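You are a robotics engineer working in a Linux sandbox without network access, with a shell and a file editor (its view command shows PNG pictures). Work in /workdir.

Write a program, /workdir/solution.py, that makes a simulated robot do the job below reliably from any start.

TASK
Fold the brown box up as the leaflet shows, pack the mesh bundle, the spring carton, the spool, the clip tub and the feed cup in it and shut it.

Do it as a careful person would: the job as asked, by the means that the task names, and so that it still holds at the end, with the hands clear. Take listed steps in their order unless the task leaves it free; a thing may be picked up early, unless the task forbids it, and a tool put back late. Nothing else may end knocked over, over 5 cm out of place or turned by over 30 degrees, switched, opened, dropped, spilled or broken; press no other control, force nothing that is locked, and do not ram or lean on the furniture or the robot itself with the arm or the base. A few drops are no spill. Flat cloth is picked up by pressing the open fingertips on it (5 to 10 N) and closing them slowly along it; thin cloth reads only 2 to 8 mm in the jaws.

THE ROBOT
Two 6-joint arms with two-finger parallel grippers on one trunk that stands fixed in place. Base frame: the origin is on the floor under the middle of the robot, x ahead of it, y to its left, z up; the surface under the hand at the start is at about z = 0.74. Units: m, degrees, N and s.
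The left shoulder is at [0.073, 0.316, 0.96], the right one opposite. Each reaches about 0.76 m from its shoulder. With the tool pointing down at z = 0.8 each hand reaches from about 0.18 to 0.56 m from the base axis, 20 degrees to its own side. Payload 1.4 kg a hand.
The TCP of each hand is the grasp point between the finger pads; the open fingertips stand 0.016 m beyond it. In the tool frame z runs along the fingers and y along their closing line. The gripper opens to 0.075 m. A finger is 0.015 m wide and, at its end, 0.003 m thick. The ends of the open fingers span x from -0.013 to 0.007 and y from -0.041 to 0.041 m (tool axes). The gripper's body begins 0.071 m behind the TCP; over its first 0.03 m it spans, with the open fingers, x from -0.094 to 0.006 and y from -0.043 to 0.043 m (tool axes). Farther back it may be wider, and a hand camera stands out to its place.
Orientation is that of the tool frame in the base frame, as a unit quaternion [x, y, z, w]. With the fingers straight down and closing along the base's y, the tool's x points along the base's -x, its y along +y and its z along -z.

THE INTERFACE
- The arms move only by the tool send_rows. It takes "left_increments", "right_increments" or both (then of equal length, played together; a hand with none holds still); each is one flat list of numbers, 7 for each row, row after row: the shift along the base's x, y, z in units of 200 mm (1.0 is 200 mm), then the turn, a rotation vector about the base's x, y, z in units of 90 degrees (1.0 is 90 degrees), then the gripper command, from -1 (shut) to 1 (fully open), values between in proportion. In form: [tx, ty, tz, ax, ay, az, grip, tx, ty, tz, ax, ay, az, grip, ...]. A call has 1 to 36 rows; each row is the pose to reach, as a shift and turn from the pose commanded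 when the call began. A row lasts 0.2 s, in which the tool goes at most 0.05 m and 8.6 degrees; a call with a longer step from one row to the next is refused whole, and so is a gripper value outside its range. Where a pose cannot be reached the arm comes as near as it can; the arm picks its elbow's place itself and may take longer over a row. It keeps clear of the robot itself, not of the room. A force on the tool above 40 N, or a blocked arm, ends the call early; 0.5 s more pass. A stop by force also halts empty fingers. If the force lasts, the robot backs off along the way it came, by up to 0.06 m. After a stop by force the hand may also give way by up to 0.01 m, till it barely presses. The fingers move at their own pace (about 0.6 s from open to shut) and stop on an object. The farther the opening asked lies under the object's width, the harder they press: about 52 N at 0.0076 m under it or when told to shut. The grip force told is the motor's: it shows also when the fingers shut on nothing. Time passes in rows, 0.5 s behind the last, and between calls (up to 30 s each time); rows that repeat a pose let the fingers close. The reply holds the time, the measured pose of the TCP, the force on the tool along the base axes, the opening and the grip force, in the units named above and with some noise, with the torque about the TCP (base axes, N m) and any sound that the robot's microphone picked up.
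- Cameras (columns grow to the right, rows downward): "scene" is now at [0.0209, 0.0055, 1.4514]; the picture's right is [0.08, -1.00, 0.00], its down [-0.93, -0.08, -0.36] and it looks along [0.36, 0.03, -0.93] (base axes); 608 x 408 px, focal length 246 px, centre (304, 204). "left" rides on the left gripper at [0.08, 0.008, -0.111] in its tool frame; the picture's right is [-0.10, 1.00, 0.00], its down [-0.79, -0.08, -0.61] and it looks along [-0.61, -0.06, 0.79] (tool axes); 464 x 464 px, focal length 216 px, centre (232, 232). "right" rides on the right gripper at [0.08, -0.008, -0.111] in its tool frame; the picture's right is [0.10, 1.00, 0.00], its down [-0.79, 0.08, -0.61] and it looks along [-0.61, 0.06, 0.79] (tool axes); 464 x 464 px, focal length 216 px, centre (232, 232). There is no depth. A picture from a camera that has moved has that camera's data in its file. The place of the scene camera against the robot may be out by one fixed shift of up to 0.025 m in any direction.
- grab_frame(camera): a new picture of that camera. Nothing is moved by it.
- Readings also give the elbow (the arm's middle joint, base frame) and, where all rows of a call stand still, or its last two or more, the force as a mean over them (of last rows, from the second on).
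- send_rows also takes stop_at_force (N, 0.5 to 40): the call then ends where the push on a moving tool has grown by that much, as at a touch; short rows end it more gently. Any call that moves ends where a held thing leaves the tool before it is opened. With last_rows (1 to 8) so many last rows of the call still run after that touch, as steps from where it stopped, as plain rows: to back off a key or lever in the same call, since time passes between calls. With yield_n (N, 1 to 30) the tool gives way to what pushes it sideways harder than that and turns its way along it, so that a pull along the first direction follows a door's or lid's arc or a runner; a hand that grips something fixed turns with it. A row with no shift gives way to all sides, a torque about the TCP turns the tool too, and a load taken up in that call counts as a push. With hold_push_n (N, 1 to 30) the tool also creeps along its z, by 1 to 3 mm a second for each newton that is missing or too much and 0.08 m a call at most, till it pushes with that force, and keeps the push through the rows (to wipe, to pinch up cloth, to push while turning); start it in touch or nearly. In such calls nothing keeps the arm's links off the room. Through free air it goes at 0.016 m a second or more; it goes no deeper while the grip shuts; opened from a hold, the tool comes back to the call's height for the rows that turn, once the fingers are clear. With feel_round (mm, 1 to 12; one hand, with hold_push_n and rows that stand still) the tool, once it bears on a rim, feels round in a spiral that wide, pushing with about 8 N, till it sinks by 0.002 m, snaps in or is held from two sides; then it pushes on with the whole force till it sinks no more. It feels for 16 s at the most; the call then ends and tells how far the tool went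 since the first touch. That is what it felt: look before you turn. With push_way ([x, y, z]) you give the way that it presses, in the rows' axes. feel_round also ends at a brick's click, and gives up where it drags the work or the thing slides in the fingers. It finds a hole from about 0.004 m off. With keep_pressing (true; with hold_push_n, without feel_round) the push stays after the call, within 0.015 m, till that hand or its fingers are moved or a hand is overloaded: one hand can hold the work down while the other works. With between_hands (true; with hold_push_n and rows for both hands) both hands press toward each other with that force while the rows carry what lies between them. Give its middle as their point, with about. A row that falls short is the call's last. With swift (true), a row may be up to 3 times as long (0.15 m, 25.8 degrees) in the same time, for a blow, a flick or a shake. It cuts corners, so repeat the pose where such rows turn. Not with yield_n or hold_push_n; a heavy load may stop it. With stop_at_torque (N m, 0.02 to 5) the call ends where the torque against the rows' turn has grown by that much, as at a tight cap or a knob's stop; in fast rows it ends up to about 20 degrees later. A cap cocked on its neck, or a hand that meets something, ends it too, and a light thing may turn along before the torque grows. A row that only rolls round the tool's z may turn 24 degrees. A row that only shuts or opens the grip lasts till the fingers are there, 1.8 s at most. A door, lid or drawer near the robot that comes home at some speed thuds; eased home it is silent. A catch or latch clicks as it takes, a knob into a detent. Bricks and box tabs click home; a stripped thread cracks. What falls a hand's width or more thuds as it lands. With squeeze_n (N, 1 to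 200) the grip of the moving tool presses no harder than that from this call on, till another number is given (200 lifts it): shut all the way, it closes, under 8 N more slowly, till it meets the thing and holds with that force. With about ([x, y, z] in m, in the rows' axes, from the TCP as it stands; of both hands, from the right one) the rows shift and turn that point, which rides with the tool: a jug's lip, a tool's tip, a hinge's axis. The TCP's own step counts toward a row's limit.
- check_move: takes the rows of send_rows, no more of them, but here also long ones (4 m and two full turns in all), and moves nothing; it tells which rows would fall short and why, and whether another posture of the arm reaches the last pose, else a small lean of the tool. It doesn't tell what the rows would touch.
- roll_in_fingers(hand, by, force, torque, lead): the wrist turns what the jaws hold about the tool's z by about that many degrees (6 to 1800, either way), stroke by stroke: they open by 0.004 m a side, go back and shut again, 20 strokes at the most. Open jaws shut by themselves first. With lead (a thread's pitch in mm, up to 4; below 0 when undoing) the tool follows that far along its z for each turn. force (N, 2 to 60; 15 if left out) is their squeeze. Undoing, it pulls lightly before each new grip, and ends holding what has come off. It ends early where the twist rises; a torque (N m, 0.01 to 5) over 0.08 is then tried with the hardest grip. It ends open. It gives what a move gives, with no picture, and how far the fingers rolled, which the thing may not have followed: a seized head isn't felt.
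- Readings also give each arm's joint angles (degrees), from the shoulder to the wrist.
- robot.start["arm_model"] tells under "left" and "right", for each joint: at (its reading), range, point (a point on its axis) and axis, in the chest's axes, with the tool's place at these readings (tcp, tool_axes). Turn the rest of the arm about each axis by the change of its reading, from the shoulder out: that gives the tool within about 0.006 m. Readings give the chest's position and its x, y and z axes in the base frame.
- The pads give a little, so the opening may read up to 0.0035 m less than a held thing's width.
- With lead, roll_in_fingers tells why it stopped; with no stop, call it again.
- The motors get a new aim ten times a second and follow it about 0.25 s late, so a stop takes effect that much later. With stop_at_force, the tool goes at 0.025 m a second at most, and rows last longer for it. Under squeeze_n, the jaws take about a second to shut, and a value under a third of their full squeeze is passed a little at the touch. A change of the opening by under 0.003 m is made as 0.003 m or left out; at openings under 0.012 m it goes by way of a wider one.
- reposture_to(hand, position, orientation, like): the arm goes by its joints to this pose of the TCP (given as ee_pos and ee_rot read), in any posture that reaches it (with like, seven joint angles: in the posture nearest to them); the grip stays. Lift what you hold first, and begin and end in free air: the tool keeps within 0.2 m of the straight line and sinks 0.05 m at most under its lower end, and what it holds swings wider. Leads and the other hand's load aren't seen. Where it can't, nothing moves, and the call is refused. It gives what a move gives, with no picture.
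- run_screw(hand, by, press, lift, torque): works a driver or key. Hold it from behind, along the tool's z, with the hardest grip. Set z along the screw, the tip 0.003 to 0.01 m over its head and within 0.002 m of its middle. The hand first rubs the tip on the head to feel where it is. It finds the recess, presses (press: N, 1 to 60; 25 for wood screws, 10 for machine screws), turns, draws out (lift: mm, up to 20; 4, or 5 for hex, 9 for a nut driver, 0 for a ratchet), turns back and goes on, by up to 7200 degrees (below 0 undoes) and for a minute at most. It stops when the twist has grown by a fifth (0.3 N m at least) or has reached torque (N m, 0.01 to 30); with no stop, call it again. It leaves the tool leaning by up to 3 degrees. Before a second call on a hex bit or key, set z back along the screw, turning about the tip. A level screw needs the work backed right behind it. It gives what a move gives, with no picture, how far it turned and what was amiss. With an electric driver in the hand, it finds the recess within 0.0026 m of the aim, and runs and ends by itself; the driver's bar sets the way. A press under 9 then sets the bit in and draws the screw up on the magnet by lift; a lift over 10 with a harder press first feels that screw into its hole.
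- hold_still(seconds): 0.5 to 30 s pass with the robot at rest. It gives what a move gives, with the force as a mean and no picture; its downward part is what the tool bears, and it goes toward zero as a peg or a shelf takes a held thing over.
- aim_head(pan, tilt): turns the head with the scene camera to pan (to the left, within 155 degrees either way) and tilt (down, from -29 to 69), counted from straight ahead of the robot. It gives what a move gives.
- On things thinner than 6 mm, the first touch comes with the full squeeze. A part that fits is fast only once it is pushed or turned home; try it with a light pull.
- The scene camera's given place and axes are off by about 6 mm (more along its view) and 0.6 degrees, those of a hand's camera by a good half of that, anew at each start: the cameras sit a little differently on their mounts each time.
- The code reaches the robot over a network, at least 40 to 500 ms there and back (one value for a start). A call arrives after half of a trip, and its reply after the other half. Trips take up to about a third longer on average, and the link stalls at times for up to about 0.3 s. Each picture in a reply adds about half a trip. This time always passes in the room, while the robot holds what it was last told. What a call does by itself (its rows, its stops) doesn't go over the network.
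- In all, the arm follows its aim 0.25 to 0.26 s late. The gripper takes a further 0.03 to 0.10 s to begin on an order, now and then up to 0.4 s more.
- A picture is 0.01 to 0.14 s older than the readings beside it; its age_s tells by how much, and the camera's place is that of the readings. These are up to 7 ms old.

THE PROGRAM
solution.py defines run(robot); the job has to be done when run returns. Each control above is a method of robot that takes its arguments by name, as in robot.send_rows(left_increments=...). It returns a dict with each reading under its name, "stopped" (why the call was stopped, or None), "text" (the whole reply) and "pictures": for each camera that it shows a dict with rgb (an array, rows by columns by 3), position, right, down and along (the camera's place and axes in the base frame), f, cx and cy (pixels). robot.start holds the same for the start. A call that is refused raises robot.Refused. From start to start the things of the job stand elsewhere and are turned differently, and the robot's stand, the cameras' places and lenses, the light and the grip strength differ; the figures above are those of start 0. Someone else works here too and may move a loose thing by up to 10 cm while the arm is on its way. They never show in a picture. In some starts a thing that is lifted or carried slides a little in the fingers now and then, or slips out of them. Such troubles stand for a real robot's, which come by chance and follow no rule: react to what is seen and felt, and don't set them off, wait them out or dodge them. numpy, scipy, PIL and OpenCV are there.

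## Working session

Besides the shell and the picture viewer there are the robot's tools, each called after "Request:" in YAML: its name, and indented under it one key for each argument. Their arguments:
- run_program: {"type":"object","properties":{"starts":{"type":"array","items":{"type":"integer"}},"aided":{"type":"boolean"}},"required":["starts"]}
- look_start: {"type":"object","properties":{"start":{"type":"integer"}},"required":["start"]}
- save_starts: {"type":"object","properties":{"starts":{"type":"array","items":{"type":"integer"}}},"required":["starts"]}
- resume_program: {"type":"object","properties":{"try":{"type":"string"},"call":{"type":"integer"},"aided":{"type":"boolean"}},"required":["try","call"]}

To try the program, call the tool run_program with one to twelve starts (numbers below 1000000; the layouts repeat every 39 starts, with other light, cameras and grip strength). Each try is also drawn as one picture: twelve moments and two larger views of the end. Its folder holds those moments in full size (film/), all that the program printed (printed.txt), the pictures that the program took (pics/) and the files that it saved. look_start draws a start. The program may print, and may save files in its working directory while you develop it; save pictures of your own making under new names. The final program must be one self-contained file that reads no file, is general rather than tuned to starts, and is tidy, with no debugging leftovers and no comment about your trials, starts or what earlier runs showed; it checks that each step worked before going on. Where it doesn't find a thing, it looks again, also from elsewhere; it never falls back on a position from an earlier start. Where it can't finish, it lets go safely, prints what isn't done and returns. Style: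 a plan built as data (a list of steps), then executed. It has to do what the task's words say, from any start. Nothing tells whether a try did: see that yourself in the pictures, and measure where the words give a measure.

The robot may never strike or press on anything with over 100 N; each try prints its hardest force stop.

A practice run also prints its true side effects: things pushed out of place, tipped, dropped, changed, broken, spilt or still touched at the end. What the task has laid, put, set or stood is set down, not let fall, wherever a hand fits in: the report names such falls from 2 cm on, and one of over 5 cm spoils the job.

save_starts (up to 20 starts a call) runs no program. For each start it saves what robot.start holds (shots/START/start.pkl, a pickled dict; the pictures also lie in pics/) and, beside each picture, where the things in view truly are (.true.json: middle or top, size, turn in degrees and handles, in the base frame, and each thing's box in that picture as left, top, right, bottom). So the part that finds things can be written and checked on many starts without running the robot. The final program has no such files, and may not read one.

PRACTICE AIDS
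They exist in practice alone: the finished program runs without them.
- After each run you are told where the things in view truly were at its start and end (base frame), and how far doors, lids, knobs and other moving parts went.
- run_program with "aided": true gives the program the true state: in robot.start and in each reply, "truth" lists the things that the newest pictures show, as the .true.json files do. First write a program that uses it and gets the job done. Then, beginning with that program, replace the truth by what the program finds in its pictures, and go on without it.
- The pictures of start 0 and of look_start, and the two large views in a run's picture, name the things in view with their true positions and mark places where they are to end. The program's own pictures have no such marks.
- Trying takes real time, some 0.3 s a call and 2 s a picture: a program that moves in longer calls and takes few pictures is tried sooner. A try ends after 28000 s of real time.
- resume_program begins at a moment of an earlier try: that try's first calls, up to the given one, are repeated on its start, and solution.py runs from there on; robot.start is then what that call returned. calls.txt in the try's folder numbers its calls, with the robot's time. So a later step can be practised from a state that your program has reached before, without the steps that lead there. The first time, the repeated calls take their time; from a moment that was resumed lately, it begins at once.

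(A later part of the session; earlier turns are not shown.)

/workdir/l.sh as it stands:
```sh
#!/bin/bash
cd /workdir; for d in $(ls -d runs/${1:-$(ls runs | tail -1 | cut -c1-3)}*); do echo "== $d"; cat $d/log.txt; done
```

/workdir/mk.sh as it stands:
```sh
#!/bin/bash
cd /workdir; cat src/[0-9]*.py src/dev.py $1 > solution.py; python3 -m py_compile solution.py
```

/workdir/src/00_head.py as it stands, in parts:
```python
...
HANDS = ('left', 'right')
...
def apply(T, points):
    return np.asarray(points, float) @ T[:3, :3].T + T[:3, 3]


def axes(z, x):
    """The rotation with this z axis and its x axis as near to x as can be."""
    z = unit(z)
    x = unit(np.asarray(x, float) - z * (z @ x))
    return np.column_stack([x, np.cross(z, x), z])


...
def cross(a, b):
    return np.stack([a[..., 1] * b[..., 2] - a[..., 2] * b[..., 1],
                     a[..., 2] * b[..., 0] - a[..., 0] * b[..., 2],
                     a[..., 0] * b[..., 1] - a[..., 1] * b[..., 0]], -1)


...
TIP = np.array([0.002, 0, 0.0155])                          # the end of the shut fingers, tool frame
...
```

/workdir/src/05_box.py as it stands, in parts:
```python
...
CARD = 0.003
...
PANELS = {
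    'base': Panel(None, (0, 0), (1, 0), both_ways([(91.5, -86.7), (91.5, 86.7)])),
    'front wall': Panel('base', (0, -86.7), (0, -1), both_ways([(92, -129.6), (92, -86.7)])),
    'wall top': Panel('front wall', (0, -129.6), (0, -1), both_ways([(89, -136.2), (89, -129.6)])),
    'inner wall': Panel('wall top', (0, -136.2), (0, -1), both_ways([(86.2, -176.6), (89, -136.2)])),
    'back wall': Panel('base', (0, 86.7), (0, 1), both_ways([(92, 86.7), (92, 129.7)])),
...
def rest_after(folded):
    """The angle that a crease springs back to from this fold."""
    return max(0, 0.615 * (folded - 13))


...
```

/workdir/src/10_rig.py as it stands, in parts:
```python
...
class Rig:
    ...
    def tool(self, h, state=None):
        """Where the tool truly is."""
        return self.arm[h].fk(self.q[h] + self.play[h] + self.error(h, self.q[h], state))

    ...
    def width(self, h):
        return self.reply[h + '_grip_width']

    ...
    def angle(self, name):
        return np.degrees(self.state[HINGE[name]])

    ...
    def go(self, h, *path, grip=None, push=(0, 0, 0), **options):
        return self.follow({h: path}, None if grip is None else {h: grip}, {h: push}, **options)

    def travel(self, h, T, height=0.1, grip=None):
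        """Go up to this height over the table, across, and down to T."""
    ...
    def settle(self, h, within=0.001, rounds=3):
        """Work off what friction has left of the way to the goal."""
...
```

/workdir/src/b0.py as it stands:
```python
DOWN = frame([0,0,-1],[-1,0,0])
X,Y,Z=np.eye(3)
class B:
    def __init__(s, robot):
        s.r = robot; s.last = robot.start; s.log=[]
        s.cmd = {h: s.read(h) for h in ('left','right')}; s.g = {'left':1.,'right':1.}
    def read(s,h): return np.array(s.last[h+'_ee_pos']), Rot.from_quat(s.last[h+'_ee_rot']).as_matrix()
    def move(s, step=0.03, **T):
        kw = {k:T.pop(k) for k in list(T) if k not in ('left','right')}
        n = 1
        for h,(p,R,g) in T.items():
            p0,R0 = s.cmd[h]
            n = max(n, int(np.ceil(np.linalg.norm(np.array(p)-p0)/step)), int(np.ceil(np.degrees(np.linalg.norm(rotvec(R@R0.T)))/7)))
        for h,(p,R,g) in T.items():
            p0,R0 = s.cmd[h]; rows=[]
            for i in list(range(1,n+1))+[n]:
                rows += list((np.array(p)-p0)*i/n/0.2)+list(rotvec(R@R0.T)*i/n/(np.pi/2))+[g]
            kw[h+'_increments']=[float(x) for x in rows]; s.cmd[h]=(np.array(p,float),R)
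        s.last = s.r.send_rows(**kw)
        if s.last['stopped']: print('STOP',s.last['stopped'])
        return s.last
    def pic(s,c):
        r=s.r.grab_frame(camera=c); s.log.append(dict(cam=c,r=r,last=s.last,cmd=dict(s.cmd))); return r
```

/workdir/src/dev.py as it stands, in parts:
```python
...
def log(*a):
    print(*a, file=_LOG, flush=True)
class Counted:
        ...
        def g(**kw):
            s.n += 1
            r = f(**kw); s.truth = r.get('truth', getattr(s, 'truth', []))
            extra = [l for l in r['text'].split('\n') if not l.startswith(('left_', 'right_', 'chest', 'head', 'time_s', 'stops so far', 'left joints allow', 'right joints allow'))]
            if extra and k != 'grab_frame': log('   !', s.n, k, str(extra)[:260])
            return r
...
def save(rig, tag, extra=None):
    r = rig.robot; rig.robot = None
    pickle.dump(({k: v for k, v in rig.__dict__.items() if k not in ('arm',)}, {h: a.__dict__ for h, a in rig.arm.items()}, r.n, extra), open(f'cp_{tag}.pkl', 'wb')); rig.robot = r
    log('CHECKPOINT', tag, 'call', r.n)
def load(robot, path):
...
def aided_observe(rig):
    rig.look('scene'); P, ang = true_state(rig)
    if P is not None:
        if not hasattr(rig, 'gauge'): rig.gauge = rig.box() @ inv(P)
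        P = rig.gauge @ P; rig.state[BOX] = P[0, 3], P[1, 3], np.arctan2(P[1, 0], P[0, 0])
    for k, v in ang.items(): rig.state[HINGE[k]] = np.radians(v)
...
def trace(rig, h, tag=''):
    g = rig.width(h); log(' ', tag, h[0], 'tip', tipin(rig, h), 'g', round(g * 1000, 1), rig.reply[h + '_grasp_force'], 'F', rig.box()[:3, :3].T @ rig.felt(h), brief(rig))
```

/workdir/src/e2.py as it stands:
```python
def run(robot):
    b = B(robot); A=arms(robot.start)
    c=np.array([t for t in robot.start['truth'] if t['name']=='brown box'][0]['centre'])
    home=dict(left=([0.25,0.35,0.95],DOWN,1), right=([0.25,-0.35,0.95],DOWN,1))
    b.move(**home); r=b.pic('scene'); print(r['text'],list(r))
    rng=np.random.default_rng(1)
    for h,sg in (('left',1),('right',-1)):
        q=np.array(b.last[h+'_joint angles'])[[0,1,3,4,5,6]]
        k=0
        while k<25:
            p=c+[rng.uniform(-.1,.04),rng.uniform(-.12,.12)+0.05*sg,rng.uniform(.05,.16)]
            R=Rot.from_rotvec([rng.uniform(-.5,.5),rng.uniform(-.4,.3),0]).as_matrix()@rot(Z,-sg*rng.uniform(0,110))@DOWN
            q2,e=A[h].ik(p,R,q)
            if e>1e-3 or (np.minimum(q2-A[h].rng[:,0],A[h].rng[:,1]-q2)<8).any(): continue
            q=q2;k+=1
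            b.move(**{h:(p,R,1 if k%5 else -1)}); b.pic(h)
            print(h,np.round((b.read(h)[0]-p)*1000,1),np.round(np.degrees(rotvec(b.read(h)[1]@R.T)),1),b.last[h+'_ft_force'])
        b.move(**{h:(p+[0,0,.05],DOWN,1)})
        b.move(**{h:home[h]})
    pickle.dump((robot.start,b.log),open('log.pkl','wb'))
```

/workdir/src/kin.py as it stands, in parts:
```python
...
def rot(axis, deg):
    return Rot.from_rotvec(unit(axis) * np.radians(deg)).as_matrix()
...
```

View /workdir/start0/pics/000_scene.png

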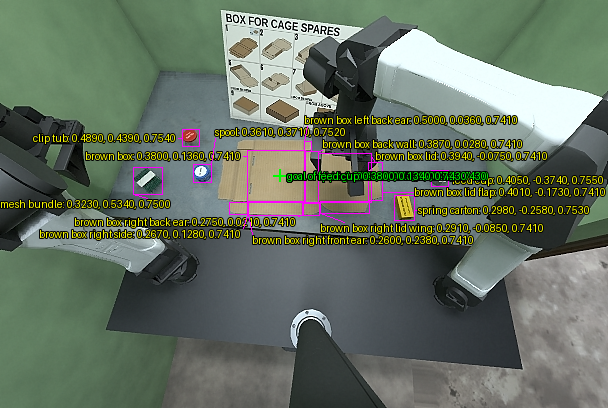

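```bash
cd /workdir; ls pics runs; ./l.sh; cat src/20_see.py; cat shots/25/pics/000_scene.true.json 2>/dev/null | head -c 5000; ls shots/25 shots/25/pics
```

```text
pics:
m.png

runs:
003_start5
004_start0
004_start1
005_start25
006_start25
007_start25
008_start25
009_start25
010_start25
011_start25
012_start25
013_start25
014_start25
015_start25
016_start25
017_start25
018_start25
019_start25
020_start25
021_start25
022_start25
== runs/022_start25
right side left 1 2.168863430498405
  land l tip [114.2  -3.3   1.5] g 59.8 0.1 F [  2.   -0.8 -23.9] box 378 141 -178.4 
   ! 31 send_rows ['stopped in row 4 (left hand): the force on the tool passed its limit at 40 N (the readings are from after the stop); the commanded pose is now the measured one']
  close l tip [110.9  -4.6   3.2] g 51.8 0.1 F [0. 0. 0.] box 378 141 -178.5 
  8 l tip [104.8  -0.2   3.5] g 13.4 0.0 F [  4.3   0.5 -20.3] box 374 140 -178.4 
  leave l tip [118.8   1.7  72.9] g 60.8 0.0 F [-0.6 -0.1  3. ] box 373 140 -178.3 
  land l tip [111.9   4.8   1.6] g 60.5 0.0 F [  1.8  -0.9 -22.7] box 373 140 -178.3 
  close l tip [110.5   4.7   1.5] g 54.7 6.2 F [  1.7  -1.1 -24.4] box 372 139 -178.3 
  8 l tip [109.    4.7   5.8] g 54.1 12.6 F [  4.2  -0.4 -21.9] box 372 139 -178.3 RS=13
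  20 l tip [106.8   5.1  10.7] g 51.8 8.2 F [  3.7  -0.2 -20.5] box 372 139 -178.3 RS=29
  33 l tip [107.2   5.4  12.2] g 37.8 0.1 F [  2.3  -0.4 -19.1] box 375 139 -178.8 RS=13
  46 l tip [94.1  6.8  0.7] g 0.6 0.0 F [  1.1  -0.6 -17.2] box 372 137 -178.3 RS=13
  leave l tip [119.6   1.9  73.3] g 60.8 0.1 F [-0.8 -0.3  2.4] box 372 138 -178.8 RS=13
  land l tip [110.4   4.2   1.5] g 57.6 0.0 F [  1.7  -1.2 -23.3] box 372 138 -178.8 RS=13
  close l tip [109.6   3.8   1.4] g 51.5 10.5 F [  1.6  -1.2 -25. ] box 371 138 -178.8 RS=13
  8 l tip [108.2   3.6   5.9] g 50.6 12.2 F [  3.9  -0.4 -22.6] box 371 138 -178.8 RS=26
  20 l tip [110.3   4.4   9.7] g 39.4 6.0 F [  3.1  -0.4 -20.1] box 372 138 -178.7 RS=37
  33 l tip [106.3   4.6  12.5] g 38.7 13.1 F [  1.4  -0.4 -19. ] box 372 138 -178.7 RS=51
  46 l tip [102.4   4.1  14.2] g 38.4 10.0 F [  0.2  -0.2 -18. ] box 372 138 -178.7 RS=64
  leave l tip [119.3   1.9  72.8] g 61.4 0.1 F [-0.7 -0.2  3.1] box 372 138 -178.7 RS=30
CHECKPOINT rlift call 63
  land l tip [97.3  4.8  2.8] g 74.9 0.0 F [  3.2  -0.6 -22.1] box 372 138 -178.7 RS=30
  (48, 10, 65) l tip [92.9  5.4  8. ] g 63.0 2.3 F [  4.   -0.7 -22.9] box 372 138 -178.7 RS=50
  (66, 19, 59) l tip [90.5  6.  11.8] g 56.6 0.2 F [  3.2  -0.6 -20.3] box 373 137 -178.7 RS=63
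  (84, 29, 52) l tip [86.6  6.7 13.5] g 48.6 0.0 F [  2.1  -0.7 -19.4] box 374 137 -178.8 RS=78
  (103, 37, 43) l tip [84.2  6.6 13.5] g 40.0 0.2 F [  0.6  -0.8 -18.6] box 375 137 -178.8 RS=90
  (121, 45, 33) l tip [80.6  6.4 10.8] g 30.4 0.1 F [ -1.   -0.8 -17.9] box 375 137 -178.8 RS=108
   ! 75 send_rows ['stopped in row 3 (left hand): the force on the tool passed its limit at 49 N (the readings are from after the stop); the commanded pose is now the measured one']
  (139, 50, 21) l tip [75.6 11.9 -1.7] g 19.2 2.3 F [-0.  0.  0.] box 373 140 -177.8 RS=116
   ! 76 send_rows ['left hand out of reach, approached as far as the arm can: row 1 (row 1: joint 4 at its end (1 is at the shoulder); short by 0.039 m and 7.0 degrees)']
  (157, 58, 12) l tip [75.8 11.4 -2.1] g 7.7 1.9 F [-0.  0.  0.] box 369 141 -175.3 RS=132


# ---------------------------------------------------------------- seeing the blank

OUTLINE = MM * np.array([
    (0, -176.6), (33, -176.6), (35, -179.5), (65, -179.5), (67, -176.6), (86.2, -176.6), (88.9, -138.8),
    (94.7, -138.2), (122.8, -138.2), (133, -118.1), (132.9, -83.4), (134.7, -83.4), (134.7, 83.8), (132.8, 83.8),
    (132.8, 114.4), (122.7, 134.6), (95.2, 134.6), (87.1, 136), (98, 139.9), (107.8, 150), (114.9, 160.9),
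    (122, 175), (122, 272.7), (87.2, 286.3), (81.6, 294.3), (70.5, 327.4), (0, 327.4)])


class Shot:
    """A picture and the readings that go with it."""

    def __init__(self, rig, name, picture):
        self.name, self.rgb = name, picture['rgb']
        self.f, self.centre = picture['f'], np.array([picture['cx'], picture['cy']]) - 0.5
        self.given = pose(picture['position'], axes(picture['along'], picture['right']))
        if name in HANDS:
            self.q, self.play, self.width = rig.q[name], rig.play[name], rig.width(name)
        soft = cv2.GaussianBlur(self.rgb.astype('f4'), (0, 0), 0.7) + 4
        self.warmth = (soft[..., 0] - soft[..., 2]) / (soft[..., 0] + soft[..., 2])
        self.light = soft.mean(2)

    def project(self, camera, points):
        local = apply(inv(camera), points)
        return self.centre + self.f * local[..., :2] / np.maximum(local[..., 2:], 1e-3)

    def sample(self, image, pixels, outside=np.nan):
        return map_coordinates(image, [pixels[..., 1], pixels[..., 0]], order=1, cval=outside)


def outline_samples():
    points, normals = [], []
    for a, b in zip(OUTLINE[:-1], OUTLINE[1:]):
        length = np.linalg.norm(b - a)
        if length > 0.012:
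            d = (b - a) / length
            for t in np.arange(0.003, length - 0.0029, 0.004):
                for s in (1, -1):
                    points.append([s * (a + t * d)[0], (a + t * d)[1], 0.003])
                    normals.append([s * d[1], -d[0], 0])
    return np.array(points), np.array(normals)


def match_blank(shot, camera, centre, yaws, reach):
    """The blank's pose within reach of centre that best covers the card-coloured ground."""
    cell = 0.004
    half = int((reach + 0.38) / cell)
    grid = np.stack(np.meshgrid(*[np.arange(-half, half + 1) * cell] * 2, indexing='ij'), -1)
    pixels = shot.project(camera, np.concatenate([grid + centre[:2], np.full(grid.shape[:2] + (1,), TABLE)], -1))
    warmth, light = shot.sample(shot.warmth, pixels), shot.sample(shot.light, pixels, 0)
    card = (warmth > 0.13) & (warmth < 0.5)
    if card.sum() < 200:
        return None, 0
    ground = np.where(card, 1, np.where((warmth < 0.13) & (light > 0.45 * np.median(light[card])), -1, 0)).astype('f4')
    size, best = int(0.38 / cell), (0, None)
    shape = np.vstack([OUTLINE, OUTLINE[::-1] * [-1, 1]])
    for yaw in yaws:
        inside = np.zeros((2 * size + 1,) * 2, 'u1')
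        corners = (shape @ turn(yaw * Z)[:2, :2].T / cell + size)[:, ::-1]
        cv2.fillPoly(inside, [np.round(corners * 16).astype('i4')], 1, shift=4)
        score = cv2.matchTemplate(ground, (2.0 * inside - cv2.dilate(inside, np.ones((17, 17)))).astype('f4'), cv2.TM_CCORR)
        if score.max() > best[0]:
            place = (np.array(np.unravel_index(score.argmax(), score.shape)) - half + size) * cell + centre[:2]
            best = score.max(), np.r_[place, yaw]
    return best[1], best[0] * cell ** 2


def fit_blank(shot, camera, radii=(16, 10, 6, 4, 3, 3)):
    """Refine a camera's pose in the box frame on the flat blank's edge."""
    top, normals = outline_samples()
    first, prior = camera, np.diag([0.015 ** -2] * 3 + [0.05 ** -2] * 3)
    for radius in radii:
        points = top.copy()
        points[((camera[:3, 3] - top) * normals).sum(1) > 0, 2] = 0
        pixels = shot.project(camera, points)
        along = shot.project(camera, points + cross(normals, Z) * MM) - pixels
        across = np.c_[along[:, 1], -along[:, 0]] / np.linalg.norm(along, axis=1)[:, None]
        across *= np.sign(((shot.project(camera, points + normals * MM) - pixels) * across).sum(1))[:, None]
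        steps = np.arange(-radius - 3, radius + 3.1, 0.5)
        line = pixels[:, None] + steps[None, :, None] * across[:, None]
        warmth, light = shot.sample(shot.warmth, line), shot.sample(shot.light, line, 0)
        edge = np.where((warmth[:, :-12] > 0.12) & (warmth[:, 12:] < 0.1) & (light[:, 12:] > 0.42 * light[:, :-12]),
                        warmth[:, 4:-8] - warmth[:, 8:-4], 0)
        k = np.clip((edge * (1 - 0.3 * abs(steps[6:-6]) / radius)).argmax(1), 1, edge.shape[1] - 2)
        a, peak, b = (edge[np.arange(len(k)), k + d] for d in (-1, 0, 1))
        target = (pixels * across).sum(1) + steps[6:-6][k] + 0.5 * np.clip(0.5 * (a - b) / (a - 2 * peak + b - 1e-9), -1, 1)

        def misses(T):
            return (shot.project(T, points) * across).sum(1) - target
        for _ in range(4):
            miss = misses(camera)
            J = np.array([(misses(nudged(camera, 1e-5 * e)) - miss) / 1e-5 for e in np.eye(6)]).T
            weight = (peak > 0.06) / (1 + (miss / max(0.6, radius / 6)) ** 2) / max(1, radius / 4) ** 2
            info = J.T @ (J * weight[:, None]) + prior
            camera = nudged(camera, -np.linalg.solve(info, J.T @ (weight * miss) + prior @ twist_to(first, camera)))
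    return camera, np.linalg.inv(info), int(((peak > 0.06) & (abs(miss) < 1)).sum())


def sight_blank(rig, name, coarse=False):
    """Take a picture of the flat blank and learn from it."""
    shot = rig.look(name)
    camera, box = rig.camera(shot), rig.state[BOX]
    if coarse:
        box, _ = match_blank(shot, camera, box, box[2] + np.radians(np.arange(-9, 10, 1.5)), 0.08)
        if box is None:
            return 0
    seen, cov, count = fit_blank(shot, inv(pose([*box[:2], TABLE], turn(box[2] * Z))) @ camera)
    if count >= 90:
        rig.update(lambda s: twist_to(seen, inv(rig.box(s)) @ rig.camera(shot, s)),
                   cov + np.diag([0.0005 ** 2] * 3 + [0.002 ** 2] * 3))
    return count
{"time_s": 0.0, "things": [{"name": "brown box", "centre": [0.378, 0.141, 0.741], "size": [0.183, 0.173, 0.003], "yaw": -178.0, "tilt": 0, "foot_top_z": [0.74, 0.743], "box": [247, 198, 306, 250]}, {"name": "mesh bundle", "centre": [0.301, 0.398, 0.75], "size": [0.079, 0.054, 0.021], "yaw": -98.0, "tilt": 0, "foot_top_z": [0.74, 0.761], "box": [184, 221, 212, 242]}, {"name": "brown box inside", "top": [0.379, 0.139, 0.743], "size": [0.156, 0.136], "yaw": -178.0}, {"name": "spring carton", "centre": [0.365, -0.343, 0.753], "size": [0.07, 0.036, 0.026], "yaw": -99.0, "tilt": 0, "foot_top_z": [0.74, 0.766], "box": [409, 234, 435, 252]}, {"name": "spool", "centre": [0.402, 0.428, 0.752], "size": [0.05, 0.05, 0.024], "yaw": 62.0, "tilt": 0, "foot_top_z": [0.74, 0.764], "box": [192, 198, 209, 212]}, {"name": "clip tub", "centre": [0.54, 0.387, 0.754], "size": [0.049, 0.049, 0.029], "yaw": -44.0, "tilt": 0, "foot_top_z": [0.74, 0.769], "box": [220, 169, 228, 182]}, {"name": "feed cup", "centre": [0.518, -0.258, 0.755], "size": [0.042, 0.041, 0.03], "yaw": 28.0, "tilt": 0, "foot_top_z":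 [0.74, 0.77], "box": [386, 194, 400, 207]}, {"name": "brown box wall top", "centre": [0.375, 0.274, 0.741], "moves": "turns", "axis": [1.0, 0.03, 0.0], "pivot": [0.375, 0.271, 0.741], "now": -0.0, "shut_open": [90.0, 0.0], "box": [233, 197, 248, 242]}, {"name": "brown box inner wall", "centre": [0.374, 0.299, 0.741], "handles": [[0.374, 0.312, 0.741]], "moves": "turns", "axis": [1.0, 0.03, 0.0], "pivot": [0.375, 0.277, 0.741], "now": 0.0, "shut_open": [90.0, 0.0], "box": [221, 197, 246, 242]}, {"name": "brown box front wall", "centre": [0.376, 0.249, 0.741], "moves": "turns", "axis": [1.0, 0.03, 0.0], "pivot": [0.376, 0.228, 0.741], "now": -0.0, "shut_open": [90.0, 0.0], "box": [234, 196, 259, 244]}, {"name": "brown box right front ear", "centre": [0.263, 0.248, 0.741], "handles": [[0.266, 0.269, 0.741]], "moves": "turns", "axis": [1.0, 0.03, 0.0], "pivot": [0.263, 0.221, 0.741], "now": -0.0, "shut_open": [90.0, 0.0], "box": [229, 243, 248, 256]}, {"name": "brown box right side", "centre": [0.265, 0.138, 0.741], "moves": "turns", "axis": [-0.03, 1.0, 0.0], "pivot": [0.287, 0.139, 0.741], "now": 0.0, "shut_open": [90.0, 0.0], "box": [245, 244, 298, 263]}, {"name": "brown box left front ear", "centre": [0.488, 0.254, 0.741], "handles": [[0.479, 0.275, 0.741]], "moves": "turns", "axis": [1.0, 0.03, 0.0], "pivot": [0.49, 0.227, 0.741], "now": -0.0, "shut_open": [90.0, 0.0], "box": [246, 188, 262, 197]}, {"name": "brown box left side", "centre": [0.492, 0.144, 0.741], "moves": "turns", "axis": [0.03, -1.0, 0.0], "pivot": [0.47, 0.143, 0.741], "now": 0.0, "shut_open": [90.0, 0.0], "box": [260, 189, 306, 202]}, {"name": "brown box lid flap", "centre": [0.387, -0.169, 0.741], "handles": [[0.387, -0.179, 0.741]], "moves": "turns", "axis": [-1.0, -0.03, 0.0], "pivot": [0.386, -0.152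, 0.741], "now": 0.0, "shut_open": [90.0, 0.0], "box": [362, 211, 374, 254]}, {"name": "brown box back wall", "centre": [0.381, 0.033, 0.741], "moves": "turns", "axis": [-1.0, -0.03, 0.0], "pivot": [0.381, 0.054, 0.741], "now": -0.0, "shut_open": [90.0, 0.0], "box": [299, 203, 317, 251]}]}shots/25:
pics
start.pkl

shots/25/pics:
000_left.json
000_left.png
000_left.true.json
000_right.json
000_right.png
000_right.true.json
000_scene.json
000_scene.png
000_scene.true.json
```

```bash
cd /workdir; mkdir -p old; mv a?.py D.pkl src/b0.py src/e1.py src/e2.py src/kin.py old/ 2>/dev/null
cat > src/40_fold.py <<'EOF'


# ---------------------------------------------------------------- folding

LEAN = 34           # degrees that a hand may lean over the blank
PRESS = 20          # newtons on the finger that holds the blank down


def polar(degrees):
    return np.array([np.cos(np.radians(degrees)), np.sin(np.radians(degrees))])


def outer_face(fold, radius):
    """A point on the underside of a folded panel, outward and upward from the top of its crease."""
    return radius * polar(fold) + CARD / 2 * (polar(fold - 90) - [0, 1])


class Straddle:
    """One hand astride a crease that lies on the table: its inner finger holds the blank down
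    while its outer finger works the panel."""

    def __init__(self, rig, name):
        self.rig = rig
        panel, box = PANELS[name], rig.box()
        self.crease = apply(box, panel.crease * [1, 1, 0]) + CARD * Z
        self.out, self.axis = box[:3, :3] @ panel.out, box[:3, :3] @ panel.axis
        choices = []
        for self.hand in HANDS:
            for self.way in (1, -1):
                room = rig.arm[self.hand].room([self.pose(0.025, lean, 0.06) for lean in (0, LEAN / 2, LEAN)])
                choices.append((room, self.hand, self.way))
        self.room, self.hand, self.way = max(choices)

    def pose(self, inside, lean, opening, height=-0.001):
        """The inner fingertip this far inside the crease, and the hand leaning inward."""
        R = rot(self.axis, lean) @ axes(-Z, self.way * self.axis)
        return pose(self.crease - inside * self.out + height * Z + opening / 2 * rot(self.axis, lean) @ self.out - R @ TIP, R)

    def press(self, lean, opening, force, moment=0.0):
        lever = -opening / 2 * rot(self.axis, lean) @ self.out
        return np.r_[-force * Z, np.cross(lever, -force * Z) + moment * self.axis]

    def land(self, inside, lean, opening, force):
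        rig, h = self.rig, self.hand
        rig.travel(h, self.pose(inside, lean, opening, 0.007), 0.085, opening)
        rig.settle(h)
        rig.go(h, *[self.pose(inside, lean, opening)] * 2, push=[np.zeros(6), self.press(lean, opening, force)], step=0.004)
        trace(rig, h, 'land')

    def play(self, steps):
        """Go through (inside, lean, opening, squeeze, moment) steps with the inner finger pressed down."""
        for k in range(0, len(steps), CHUNK):
            part = steps[k:k + CHUNK]
            stopped = self.rig.go(self.hand, *[self.pose(*s[:3]) for s in part], grip=[s[2] - s[3] for s in part],
                                  push=[self.press(s[1], s[2], PRESS, s[4]) for s in part], step=0.012, rest=2, squeeze_n=200)
            trace(self.rig, self.hand, np.round(np.multiply(part[-1], [1000, 1, 1000, 1000, 100])))
            if stopped:
                return stopped

    def leave(self, inside, lean, opening):
        rig, h = self.rig, self.hand
        rig.go(h, self.pose(inside, lean, rig.width(h), 0.003), self.pose(inside, lean, opening, 0.008), grip=[rig.grip[h], opening], rest=2)
        rig.go(h, self.pose(inside, lean, opening, 0.025), self.pose(inside, 0, opening, 0.075))
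        trace(rig, h, 'leave')


CHUNK = 3


def bend_panel(rig, name, length, angle, target, deepest=0.045):
    """Pinch the panel's edge against the inner finger, roll the hand to lift it, and close the jaws to fold it over."""
    grip = Straddle(rig, name)
    h, edge = grip.hand, outer_face(angle, length)
    inside, first = min(0.067 - edge[0], deepest), -3 if angle < 8 else 0
    grip.land(inside + 0.001, first, inside + edge[0] + 0.008, 11)
    rig.go(h, grip.pose(inside, first, inside + edge[0]), push=grip.press(first, inside + edge[0], 13), grip=0, squeeze_n=6, rest=7)
    trace(rig, h, 'close')
    inside = np.clip(rig.width(h) - edge[0], inside - 0.008, inside + 0.004)
    above = (edge + [inside, 0]) @ polar(first + 90)
    steps = [(inside, first, inside + edge[0], 0.002, 0)]
    for lean in np.arange(first + 4, LEAN + 1, 4):
        ahead = np.degrees(np.arcsin(min(1, (inside * np.sin(np.radians(lean)) + above) / length)))
        fold = lean + ahead
        opening = (outer_face(fold, length) + [inside, 0]) @ polar(lean)
        slip = 0.0001 * (lean - first) * (angle < 15)
        steps.append((inside - slip, lean, opening - slip, 0.0025, 0.2))
        if ahead > 48:
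            break
    if ahead > 38:
        leans = [lean, min(LEAN, np.degrees(np.arctan2(*(outer_face(125, 0.52 * length) + [inside, 0])[::-1])))]
        for k in np.linspace(fold, target, 12)[1:]:
            tip = outer_face(k, 0.52 * length) + [inside, 0]
            lean = np.interp(k, [fold, 115], leans) if k < 125 else min(LEAN, np.degrees(np.arctan2(tip[1], tip[0])))
            if k - lean < 90:
                opening = (outer_face(k, length) + [inside, 0]) @ polar(lean)
            else:
                opening = tip @ polar(k - 90) / (polar(lean) @ polar(k - 90))
            steps.append((inside, lean, opening, 0.002, 0.15))
    grip.play(steps)
    grip.leave(inside, steps[-1][1], min(0.075, inside + length))
EOF
cat > e.py <<'EOF'
def run(robot):
    rig = load(robot,'006*/cp_cal.pkl'); aided_observe(rig)
    for name in ('right side',):
        L=PANELS[name].length; g=Straddle(rig,name); log(name,g.hand,g.way,g.room)
        for k in range(4):
            bend_panel(rig,name,L,rig.angle(name),165); aided_observe(rig); save(rig,f'r{k}')
            if rig.angle(name)>82: break
EOF
./mk.sh e.py
```

```text
(no output)
```

Request:
resume_program:
  try: "006_start25"
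  call: 26
  aided: true

```text
start 25: the program ran to its end; ended at 131 s after 54 calls; force stops 0; side effects: none; picture: runs/023_start25/film.png
truly, at the start (base frame, m): brown box middle [0.378, 0.141, 0.741], turned -178.0 degrees; mesh bundle middle [0.301, 0.398, 0.75], turned -98.0 degrees; brown box inside top [0.379, 0.139, 0.743], turned -178.0 degrees; spring carton middle [0.365, -0.343, 0.753], turned -99.0 degrees; spool middle [0.402, 0.428, 0.752], turned 62.0 degrees; clip tub middle [0.54, 0.387, 0.754], turned -44.0 degrees; feed cup middle [0.518, -0.258, 0.755], turned 28.0 degrees; brown box wall top middle [0.375, 0.274, 0.741], turned to -0.0 degrees (shut 90.0, open 0.0); brown box inner wall middle [0.374, 0.299, 0.741], turned to 0.0 degrees (shut 90.0, open 0.0); brown box front wall middle [0.376, 0.249, 0.741], turned to -0.0 degrees (shut 90.0, open 0.0); brown box right front ear middle [0.263, 0.248, 0.741], turned to -0.0 degrees (shut 90.0, open 0.0); brown box right side middle [0.265, 0.138, 0.741], turned to 0.0 degrees (shut 90.0, open 0.0); brown box left front ear middle [0.488, 0.254, 0.741], turned to -0.0 degrees (shut 90.0, open 0.0); brown box left side middle [0.492, 0.144, 0.741], turned to 0.0 degrees (shut 90.0, open 0.0); brown box lid flap middle [0.387, -0.169, 0.741], turned to 0.0 degrees (shut 90.0, open 0.0); brown box back wall middle [0.381, 0.033, 0.741], turned to -0.0 degrees (shut 90.0, open 0.0)
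truly, at the end (base frame, m): brown box middle [0.41, 0.139, 0.742], turned -179.0 degrees; mesh bundle middle [0.301, 0.398, 0.75], turned -98.0 degrees; brown box inside top [0.41, 0.137, 0.743], turned -179.0 degrees; spring carton middle [0.365, -0.343, 0.753], turned -99.0 degrees; spool middle [0.402, 0.428, 0.752], turned 62.0 degrees; clip tub middle [0.54, 0.387, 0.754], turned -44.0 degrees; feed cup middle [0.518, -0.258, 0.755], turned 28.0 degrees; brown box right side middle [0.298, 0.137, 0.748], turned to 18.7 degrees (shut 90.0, open 0.0); brown box right front ear middle [0.296, 0.247, 0.749], turned to 1.1 degrees (shut 90.0, open 0.0); brown box right back ear middle [0.3, 0.029, 0.749], turned to 1.3 degrees (shut 90.0, open 0.0); brown box front wall middle [0.408, 0.247, 0.742], turned to 0.7 degrees (shut 90.0, open 0.0); brown box back wall middle [0.412, 0.03, 0.742], turned to -0.0 degrees (shut 90.0, open 0.0); brown box wall top middle [0.407, 0.272, 0.742], turned to -0.0 degrees (shut 90.0, open 0.0); brown box inner wall middle [0.407, 0.296, 0.742], turned to -0.0 degrees (shut 90.0, open 0.0); brown box right lid wing middle [0.31, -0.077, 0.742], turned to 1.4 degrees (shut 90.0, open 0.0); brown box left side middle [0.523, 0.141, 0.742], turned to 0.2 degrees (shut 90.0, open 0.0)
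truly, parts that move: brown box wall top turns from 90 (shut) to 0 (open) degrees: -0 at the start, -0 to -0 on the way, -0 at the end; brown box inner wall turns from 90 (shut) to 0 (open) degrees: 0 at the start, 0 to 0 on the way, -0 at the end; brown box front wall turns from 90 (shut) to 0 (open) degrees: -0 at the start, -0 to 1.4 on the way, 0.7 at the end; brown box right front ear turns from 90 (shut) to 0 (open) degrees: -0 at the start, -0 to 1.1 on the way, 1.1 at the end; brown box right side turns from 90 (shut) to 0 (open) degrees: 0 at the start, 0 to 55.7 on the way, 18.7 at the end; brown box left front ear turns from 90 (shut) to 0 (open) degrees: -0 at the start, -0 to -0 on the way, -0 at the end; brown box left side turns from 90 (shut) to 0 (open) degrees: 0 at the start, 0 to 0.2 on the way, 0.2 at the end; brown box lid flap turns from 90 (shut) to 0 (open) degrees: 0 at the start, 0 to 0 on the way, 0 at the end
```

```bash
cd /workdir; ./l.sh
```

```text
== runs/023_start25
right side left 1 18.94679860430611
  land l tip [107.7   0.6   2. ] g 74.6 0.1 F [  1.2  -0.8 -16.7] box 378 141 -178.4 
  close l tip [104.9   0.8   1.7] g 63.7 9.4 F [  1.2  -1.  -18.6] box 377 141 -178.3 
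  [20.  5. 63.  2. 20.] l tip [104.3   0.2   5.6] g 63.0 13.2 F [  4.3  -0.5 -23.2] box 377 141 -178.3 RS=12
  [19. 17. 60.  2. 20.] l tip [101.6   0.8  11. ] g 57.6 0.0 F [  4.   -0.  -20.1] box 377 141 -178.3 RS=7
  [17. 29. 56.  2. 20.] l tip [96.2  1.1 14.8] g 53.8 0.0 F [  3.5   0.1 -19. ] box 376 141 -178.3 RS=7
  [17. 33. 55.  2. 20.] l tip [95.3  1.  16. ] g 53.4 0.1 F [  3.2   0.2 -18.8] box 376 141 -178.3 RS=7
  leave l tip [103.3   0.   77.3] g 64.3 0.0 F [-0.4  0.2  1.1] box 377 141 -178.3 RS=7
CHECKPOINT r0 call 40
  land l tip [107.   -0.7   2.1] g 74.6 0.1 F [  1.2  -0.7 -16.9] box 377 141 -178.3 RS=7
  close l tip [105.3  -0.5   1.9] g 64.6 8.1 F [  1.3  -0.7 -18.5] box 374 141 -178.1 RS=7
  [21.  5. 63.  2. 20.] l tip [105.3  -0.9   5.6] g 61.8 5.0 F [  4.3  -0.5 -23.1] box 374 141 -178.2 RS=19
  [20. 17. 60.  2. 20.] l tip [102.9  -0.2  11.2] g 57.9 3.8 F [  3.9   0.  -19.5] box 375 140 -178.3 RS=32
  [18. 29. 55.  2. 20.] l tip [99.6  0.2 14.7] g 51.8 0.0 F [  2.7   0.2 -17.6] box 376 140 -178.2 RS=15
  [18. 33. 54.  2. 20.] l tip [98.   0.5 15.8] g 51.8 0.2 F [  2.3   0.2 -17.6] box 376 140 -178.2 RS=15
  leave l tip [103.   -1.4  76.5] g 64.6 0.1 F [-0.2  0.5  1.7] box 377 140 -178.3 RS=15
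CHECKPOINT r1 call 53
  land l tip [102.    2.5   3.4] g 74.6 0.1 F [  1.7  -0.7 -15.9] box 377 140 -178.3 RS=15
  close l tip [100.3   3.1   2.9] g 67.5 7.1 F [  1.8  -0.5 -16.1] box 376 140 -178.2 RS=16
  [25.  8. 66.  2. 20.] l tip [99.7  3.2  7.1] g 64.3 4.9 F [  4.4  -0.6 -22.2] box 376 140 -178.3 RS=29
  [23. 20. 62.  2. 20.] l tip [96.   3.7 12.6] g 59.8 0.7 F [  3.9  -0.2 -19.7] box 376 140 -178.3 RS=48
  [22. 32. 56.  2. 20.] l tip [93.1  4.6 15.5] g 52.8 0.1 F [  2.5  -0.2 -17.8] box 379 139 -178.3 RS=55
  leave l tip [101.   -1.4  77.3] g 68.8 0.0 F [-0.1  0.4  2. ] box 381 140 -178.8 RS=26
CHECKPOINT r2 call 64
  land l tip [101.3  -0.9   3.4] g 74.9 0.0 F [  1.4  -1.1 -16.3] box 381 140 -178.8 RS=26
  close l tip [99.  -0.5  3.1] g 67.2 8.5 F [  1.5  -1.  -17.4] box 380 140 -178.5 RS=26
  [28.  8. 66.  2. 20.] l tip [97.6 -0.9  7.1] g 64.6 3.1 F [  4.6  -0.2 -22.1] box 380 140 -178.5 RS=40
  [28. 20. 61.  2. 20.] l tip [94.2  0.1 12.6] g 60.5 0.0 F [  3.9  -0.  -19.7] box 380 140 -178.4 RS=53
  [28. 32. 54.  2. 20.] l tip [90.9  1.3 15.5] g 51.2 0.2 F [  2.2  -0.  -17.9] box 386 138 -179.0 RS=56
  [28. 33. 40.  2. 15.] l tip [91.9  1.3 13.3] g 38.7 6.2 F [  0.3  -0.1 -17. ] box 396 137 -179.5 RS=43
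  [28. 34. 23.  2. 15.] l tip [87.6  2.4  6.7] g 19.8 0.1 F [ -0.9  -0.6 -16.7] box 404 139 -178.0 BW=3 RBE=2 RS=10
  [28. 34. 16.  2. 15.] l tip [85.1  2.9  4.3] g 12.8 0.0 F [ -1.2  -0.7 -16.7] box 404 139 -178.0 BW=3 RBE=2 RS=10
  [28. 34. 10.  2. 15.] l tip [82.4  3.   2.7] g 5.8 0.0 F [ -1.4  -0.8 -16.7] box 404 139 -178.0 BW=3 RS=10
  leave l tip [99.2 -0.6 77.5] g 70.4 0.2 F [-0.3  0.4  1.4] box 410 139 -179.0 RS=19
CHECKPOINT r3 call 80
```

View /workdir/runs/023_start25/film.png

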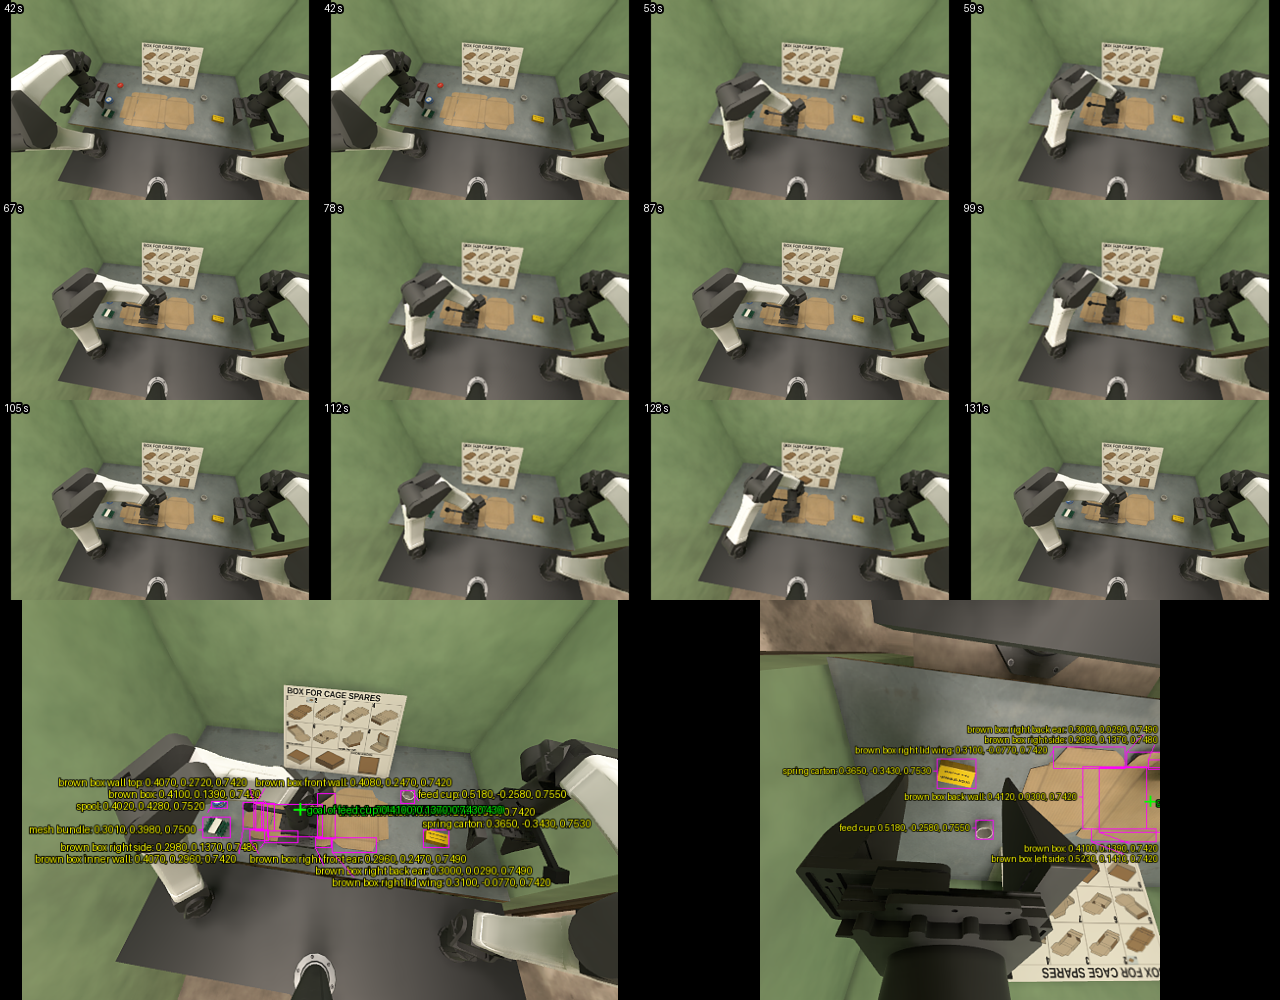

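```bash
cd /workdir; tail -12 runs/023_start25/calls.txt | cut -c1-200; ls runs/023_start25 runs/023_start25/pics | head -40
```

```text
69 112.2 s send_rows
70 114.3 s send_rows
71 116.3 s send_rows
72 117.9 s send_rows
73 119.5 s send_rows
74 121.0 s send_rows
75 122.6 s send_rows
76 124.2 s send_rows
77 125.6 s send_rows
78 128.3 s send_rows
79 130.7 s send_rows
80 130.8 s grab_frame
runs/023_start25:
calls.txt
cp_r0.pkl
cp_r1.pkl
cp_r2.pkl
cp_r3.pkl
film
film.png
log.txt
pics
printed.txt
solution.py

runs/023_start25/pics:
034_scene.json
034_scene.png
035_scene.json
035_scene.png
052_scene.json
052_scene.png
068_scene.json
068_scene.png
082_scene.json
082_scene.png
101_scene.json
101_scene.png
```

```bash
cd /workdir
python - <<'EOF'
s=open('src/40_fold.py').read()
s=s[:s.index('CHUNK = 3')]
s=s.replace("for lean in (0, LEAN / 2, LEAN)])","for lean in (0, 20, 40)])")
s=s.replace("""    def play(self, steps):""","""    def find_edge(self, inside, lean, span):
        \"\"\"Close the jaws gently on the panel's edge.\"\"\"
        self.rig.go(self.hand, self.pose(inside, lean, span), push=self.press(lean, span, 13), grip=0, squeeze_n=6, rest=6)
        trace(self.rig, self.hand, 'close')
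        return self.rig.width(self.hand)

    def play(self, steps):""")
s+='''CHUNK = 4


def rock_panel(rig, name, length, angle, target):
    """Pinch the panel between its edge and its crease and rock the hand till it rests at the target."""
    grip = Straddle(rig, name)
    h, first, inside = grip.hand, -3.5, 0.003
    last = max([30] + [lean for lean in (35, 40, 45) if rig.arm[h].room([grip.pose(inside, lean, length)]) > 8])
    grip.land(inside + 0.003, first, length + 0.014, 11)
    while angle < target:
        edge = outer_face(angle, length)
        span = grip.find_edge(inside, first, inside + edge[0])
        if span < 0.7 * edge[0]:
            break
        slack = np.clip(span - edge[0], 0, 0.01)
        grip.play([(inside, lean, span - slack * (1 - polar(lean)[0] + 0.2 * polar(lean)[1]), 0.0025, 0.2 * (lean > first))
                   for lean in np.linspace(first, last, 12)])
        angle = rest_after(angle + last - first)
        if angle < target:
            wide = length + 0.012
            rig.go(h, *[grip.pose(inside, lean, wide) for lean in (last, last, last / 2, first)], grip=wide,
                   push=[grip.press(lean, wide, 13) for lean in (last, last, last / 2, first)], step=0.012)
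            trace(rig, h, 'back')
    grip.leave(inside, last, length + 0.014)


def press_over(rig, name, length, angle, target):
    """Fold a raised panel on over the blank by closing the jaws on it as the hand leans."""
    grip = Straddle(rig, name)
    edge = outer_face(angle, length)
    inside = min(0.069 - edge[0], length + 0.004)
    grip.land(inside, 0, inside + edge[0] + 0.006, 11)
    inside = np.clip(grip.find_edge(inside, 0, inside + edge[0]) - edge[0], inside - 0.008, inside + 0.004)
    steps = []
    for lean in np.arange(0, LEAN, 3):
        ahead = np.degrees(np.arcsin(min(1, (inside * polar(lean)[1] + edge[1] - 0.0001 * lean) / length)))
        steps.append((inside, lean, (outer_face(lean + ahead, length) + [inside, 0]) @ polar(lean), max(0, 0.0025 - 0.0001 * lean), 0.15))
        if ahead > 47:
            break
    start = lean + ahead
    leans = [lean, min(LEAN, np.degrees(np.arctan2(*(outer_face(125, 0.52 * length) + [inside, 0])[::-1])))]
    for fold in np.linspace(start, target, 14)[1:]:
        tip = outer_face(fold, 0.52 * length) + [inside, 0]
        lean = np.interp(fold, [start, 115], leans) if fold < 125 else min(LEAN, np.degrees(np.arctan2(tip[1], tip[0])))
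        if fold - lean < 90:
            opening = (outer_face(fold, length) + [inside, 0]) @ polar(lean)
        else:
            opening = tip @ polar(fold - 90) / (polar(lean) @ polar(fold - 90))
        steps.append((inside, lean, opening, 0.001, 0.1))
    grip.play(steps)
    grip.leave(inside, lean, min(0.075, inside + length))
'''
open('src/40_fold.py','w').write(s)
s=open('src/dev.py').read()
s=s.replace("'F', rig.box()","'lean', round(np.degrees(np.arccos(-rig.tool(h)[2, 2]))), 'F', rig.box()")
open('src/dev.py','w').write(s)
EOF
cat > e.py <<'EOF'
def run(robot):
    rig = load(robot,'006*/cp_cal.pkl'); aided_observe(rig)
    for name in ('right side',):
        L=PANELS[name].length; g=Straddle(rig,name); log(name,g.hand,g.way,g.room)
        rock_panel(rig,name,L,rig.angle(name),34); aided_observe(rig); save(rig,'rock')
        if rig.angle(name)<30: return
        press_over(rig,name,L,rig.angle(name),168); aided_observe(rig); save(rig,'over')
EOF
./mk.sh e.py
```

```text
(no output)
```

Request:
resume_program:
  try: "006_start25"
  call: 26
  aided: true

```text
start 25: the program ran to its end; ended at 111 s after 37 calls; force stops 0; side effects: none; picture: runs/024_start25/film.png
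truly, at the start (base frame, m): brown box middle [0.378, 0.141, 0.741], turned -178.0 degrees; mesh bundle middle [0.301, 0.398, 0.75], turned -98.0 degrees; brown box inside top [0.379, 0.139, 0.743], turned -178.0 degrees; spring carton middle [0.365, -0.343, 0.753], turned -99.0 degrees; spool middle [0.402, 0.428, 0.752], turned 62.0 degrees; clip tub middle [0.54, 0.387, 0.754], turned -44.0 degrees; feed cup middle [0.518, -0.258, 0.755], turned 28.0 degrees; brown box wall top middle [0.375, 0.274, 0.741], turned to -0.0 degrees (shut 90.0, open 0.0); brown box inner wall middle [0.374, 0.299, 0.741], turned to 0.0 degrees (shut 90.0, open 0.0); brown box front wall middle [0.376, 0.249, 0.741], turned to -0.0 degrees (shut 90.0, open 0.0); brown box right front ear middle [0.263, 0.248, 0.741], turned to -0.0 degrees (shut 90.0, open 0.0); brown box right side middle [0.265, 0.138, 0.741], turned to 0.0 degrees (shut 90.0, open 0.0); brown box left front ear middle [0.488, 0.254, 0.741], turned to -0.0 degrees (shut 90.0, open 0.0); brown box left side middle [0.492, 0.144, 0.741], turned to 0.0 degrees (shut 90.0, open 0.0); brown box lid flap middle [0.387, -0.169, 0.741], turned to 0.0 degrees (shut 90.0, open 0.0); brown box back wall middle [0.381, 0.033, 0.741], turned to -0.0 degrees (shut 90.0, open 0.0)
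truly, at the end (base frame, m): brown box middle [0.401, 0.144, 0.741], turned -180.0 degrees; mesh bundle middle [0.301, 0.398, 0.75], turned -98.0 degrees; brown box inside top [0.401, 0.143, 0.743], turned -180.0 degrees; spring carton middle [0.365, -0.343, 0.753], turned -99.0 degrees; spool middle [0.402, 0.428, 0.752], turned 62.0 degrees; clip tub middle [0.54, 0.387, 0.754], turned -44.0 degrees; feed cup middle [0.518, -0.258, 0.755], turned 28.0 degrees; brown box right side middle [0.303, 0.144, 0.762], turned to 73.4 degrees (shut 90.0, open 0.0); brown box right back ear middle [0.304, 0.036, 0.762], turned to -0.5 degrees (shut 90.0, open 0.0); brown box right front ear middle [0.302, 0.254, 0.762], turned to -0.5 degrees (shut 90.0, open 0.0); brown box back wall middle [0.401, 0.036, 0.742], turned to 0.0 degrees (shut 90.0, open 0.0); brown box front wall middle [0.4, 0.253, 0.742], turned to 0.1 degrees (shut 90.0, open 0.0); brown box wall top middle [0.4, 0.277, 0.742], turned to -0.0 degrees (shut 90.0, open 0.0); brown box inner wall middle [0.4, 0.302, 0.742], turned to -0.0 degrees (shut 90.0, open 0.0); brown box right lid wing middle [0.299, -0.071, 0.742], turned to 0.1 degrees (shut 90.0, open 0.0); brown box left side middle [0.514, 0.145, 0.742], turned to 0.3 degrees (shut 90.0, open 0.0)
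truly, parts that move: brown box wall top turns from 90 (shut) to 0 (open) degrees: -0 at the start, -0 to -0 on the way, -0 at the end; brown box inner wall turns from 90 (shut) to 0 (open) degrees: 0 at the start, 0 to 0 on the way, -0 at the end; brown box front wall turns from 90 (shut) to 0 (open) degrees: -0 at the start, -0 to 0.3 on the way, 0.1 at the end; brown box right front ear turns from 90 (shut) to 0 (open) degrees: -0 at the start, -0.5 to -0 on the way, -0.5 at the end; brown box right side turns from 90 (shut) to 0 (open) degrees: 0 at the start, 0 to 133.3 on the way, 73.4 at the end; brown box left front ear turns from 90 (shut) to 0 (open) degrees: -0 at the start, -0 to -0 on the way, -0 at the end; brown box left side turns from 90 (shut) to 0 (open) degrees: 0 at the start, 0 to 0.3 on the way, 0.3 at the end; brown box lid flap turns from 90 (shut) to 0 (open) degrees: 0 at the start, 0 to 0 on the way, 0 at the end
```

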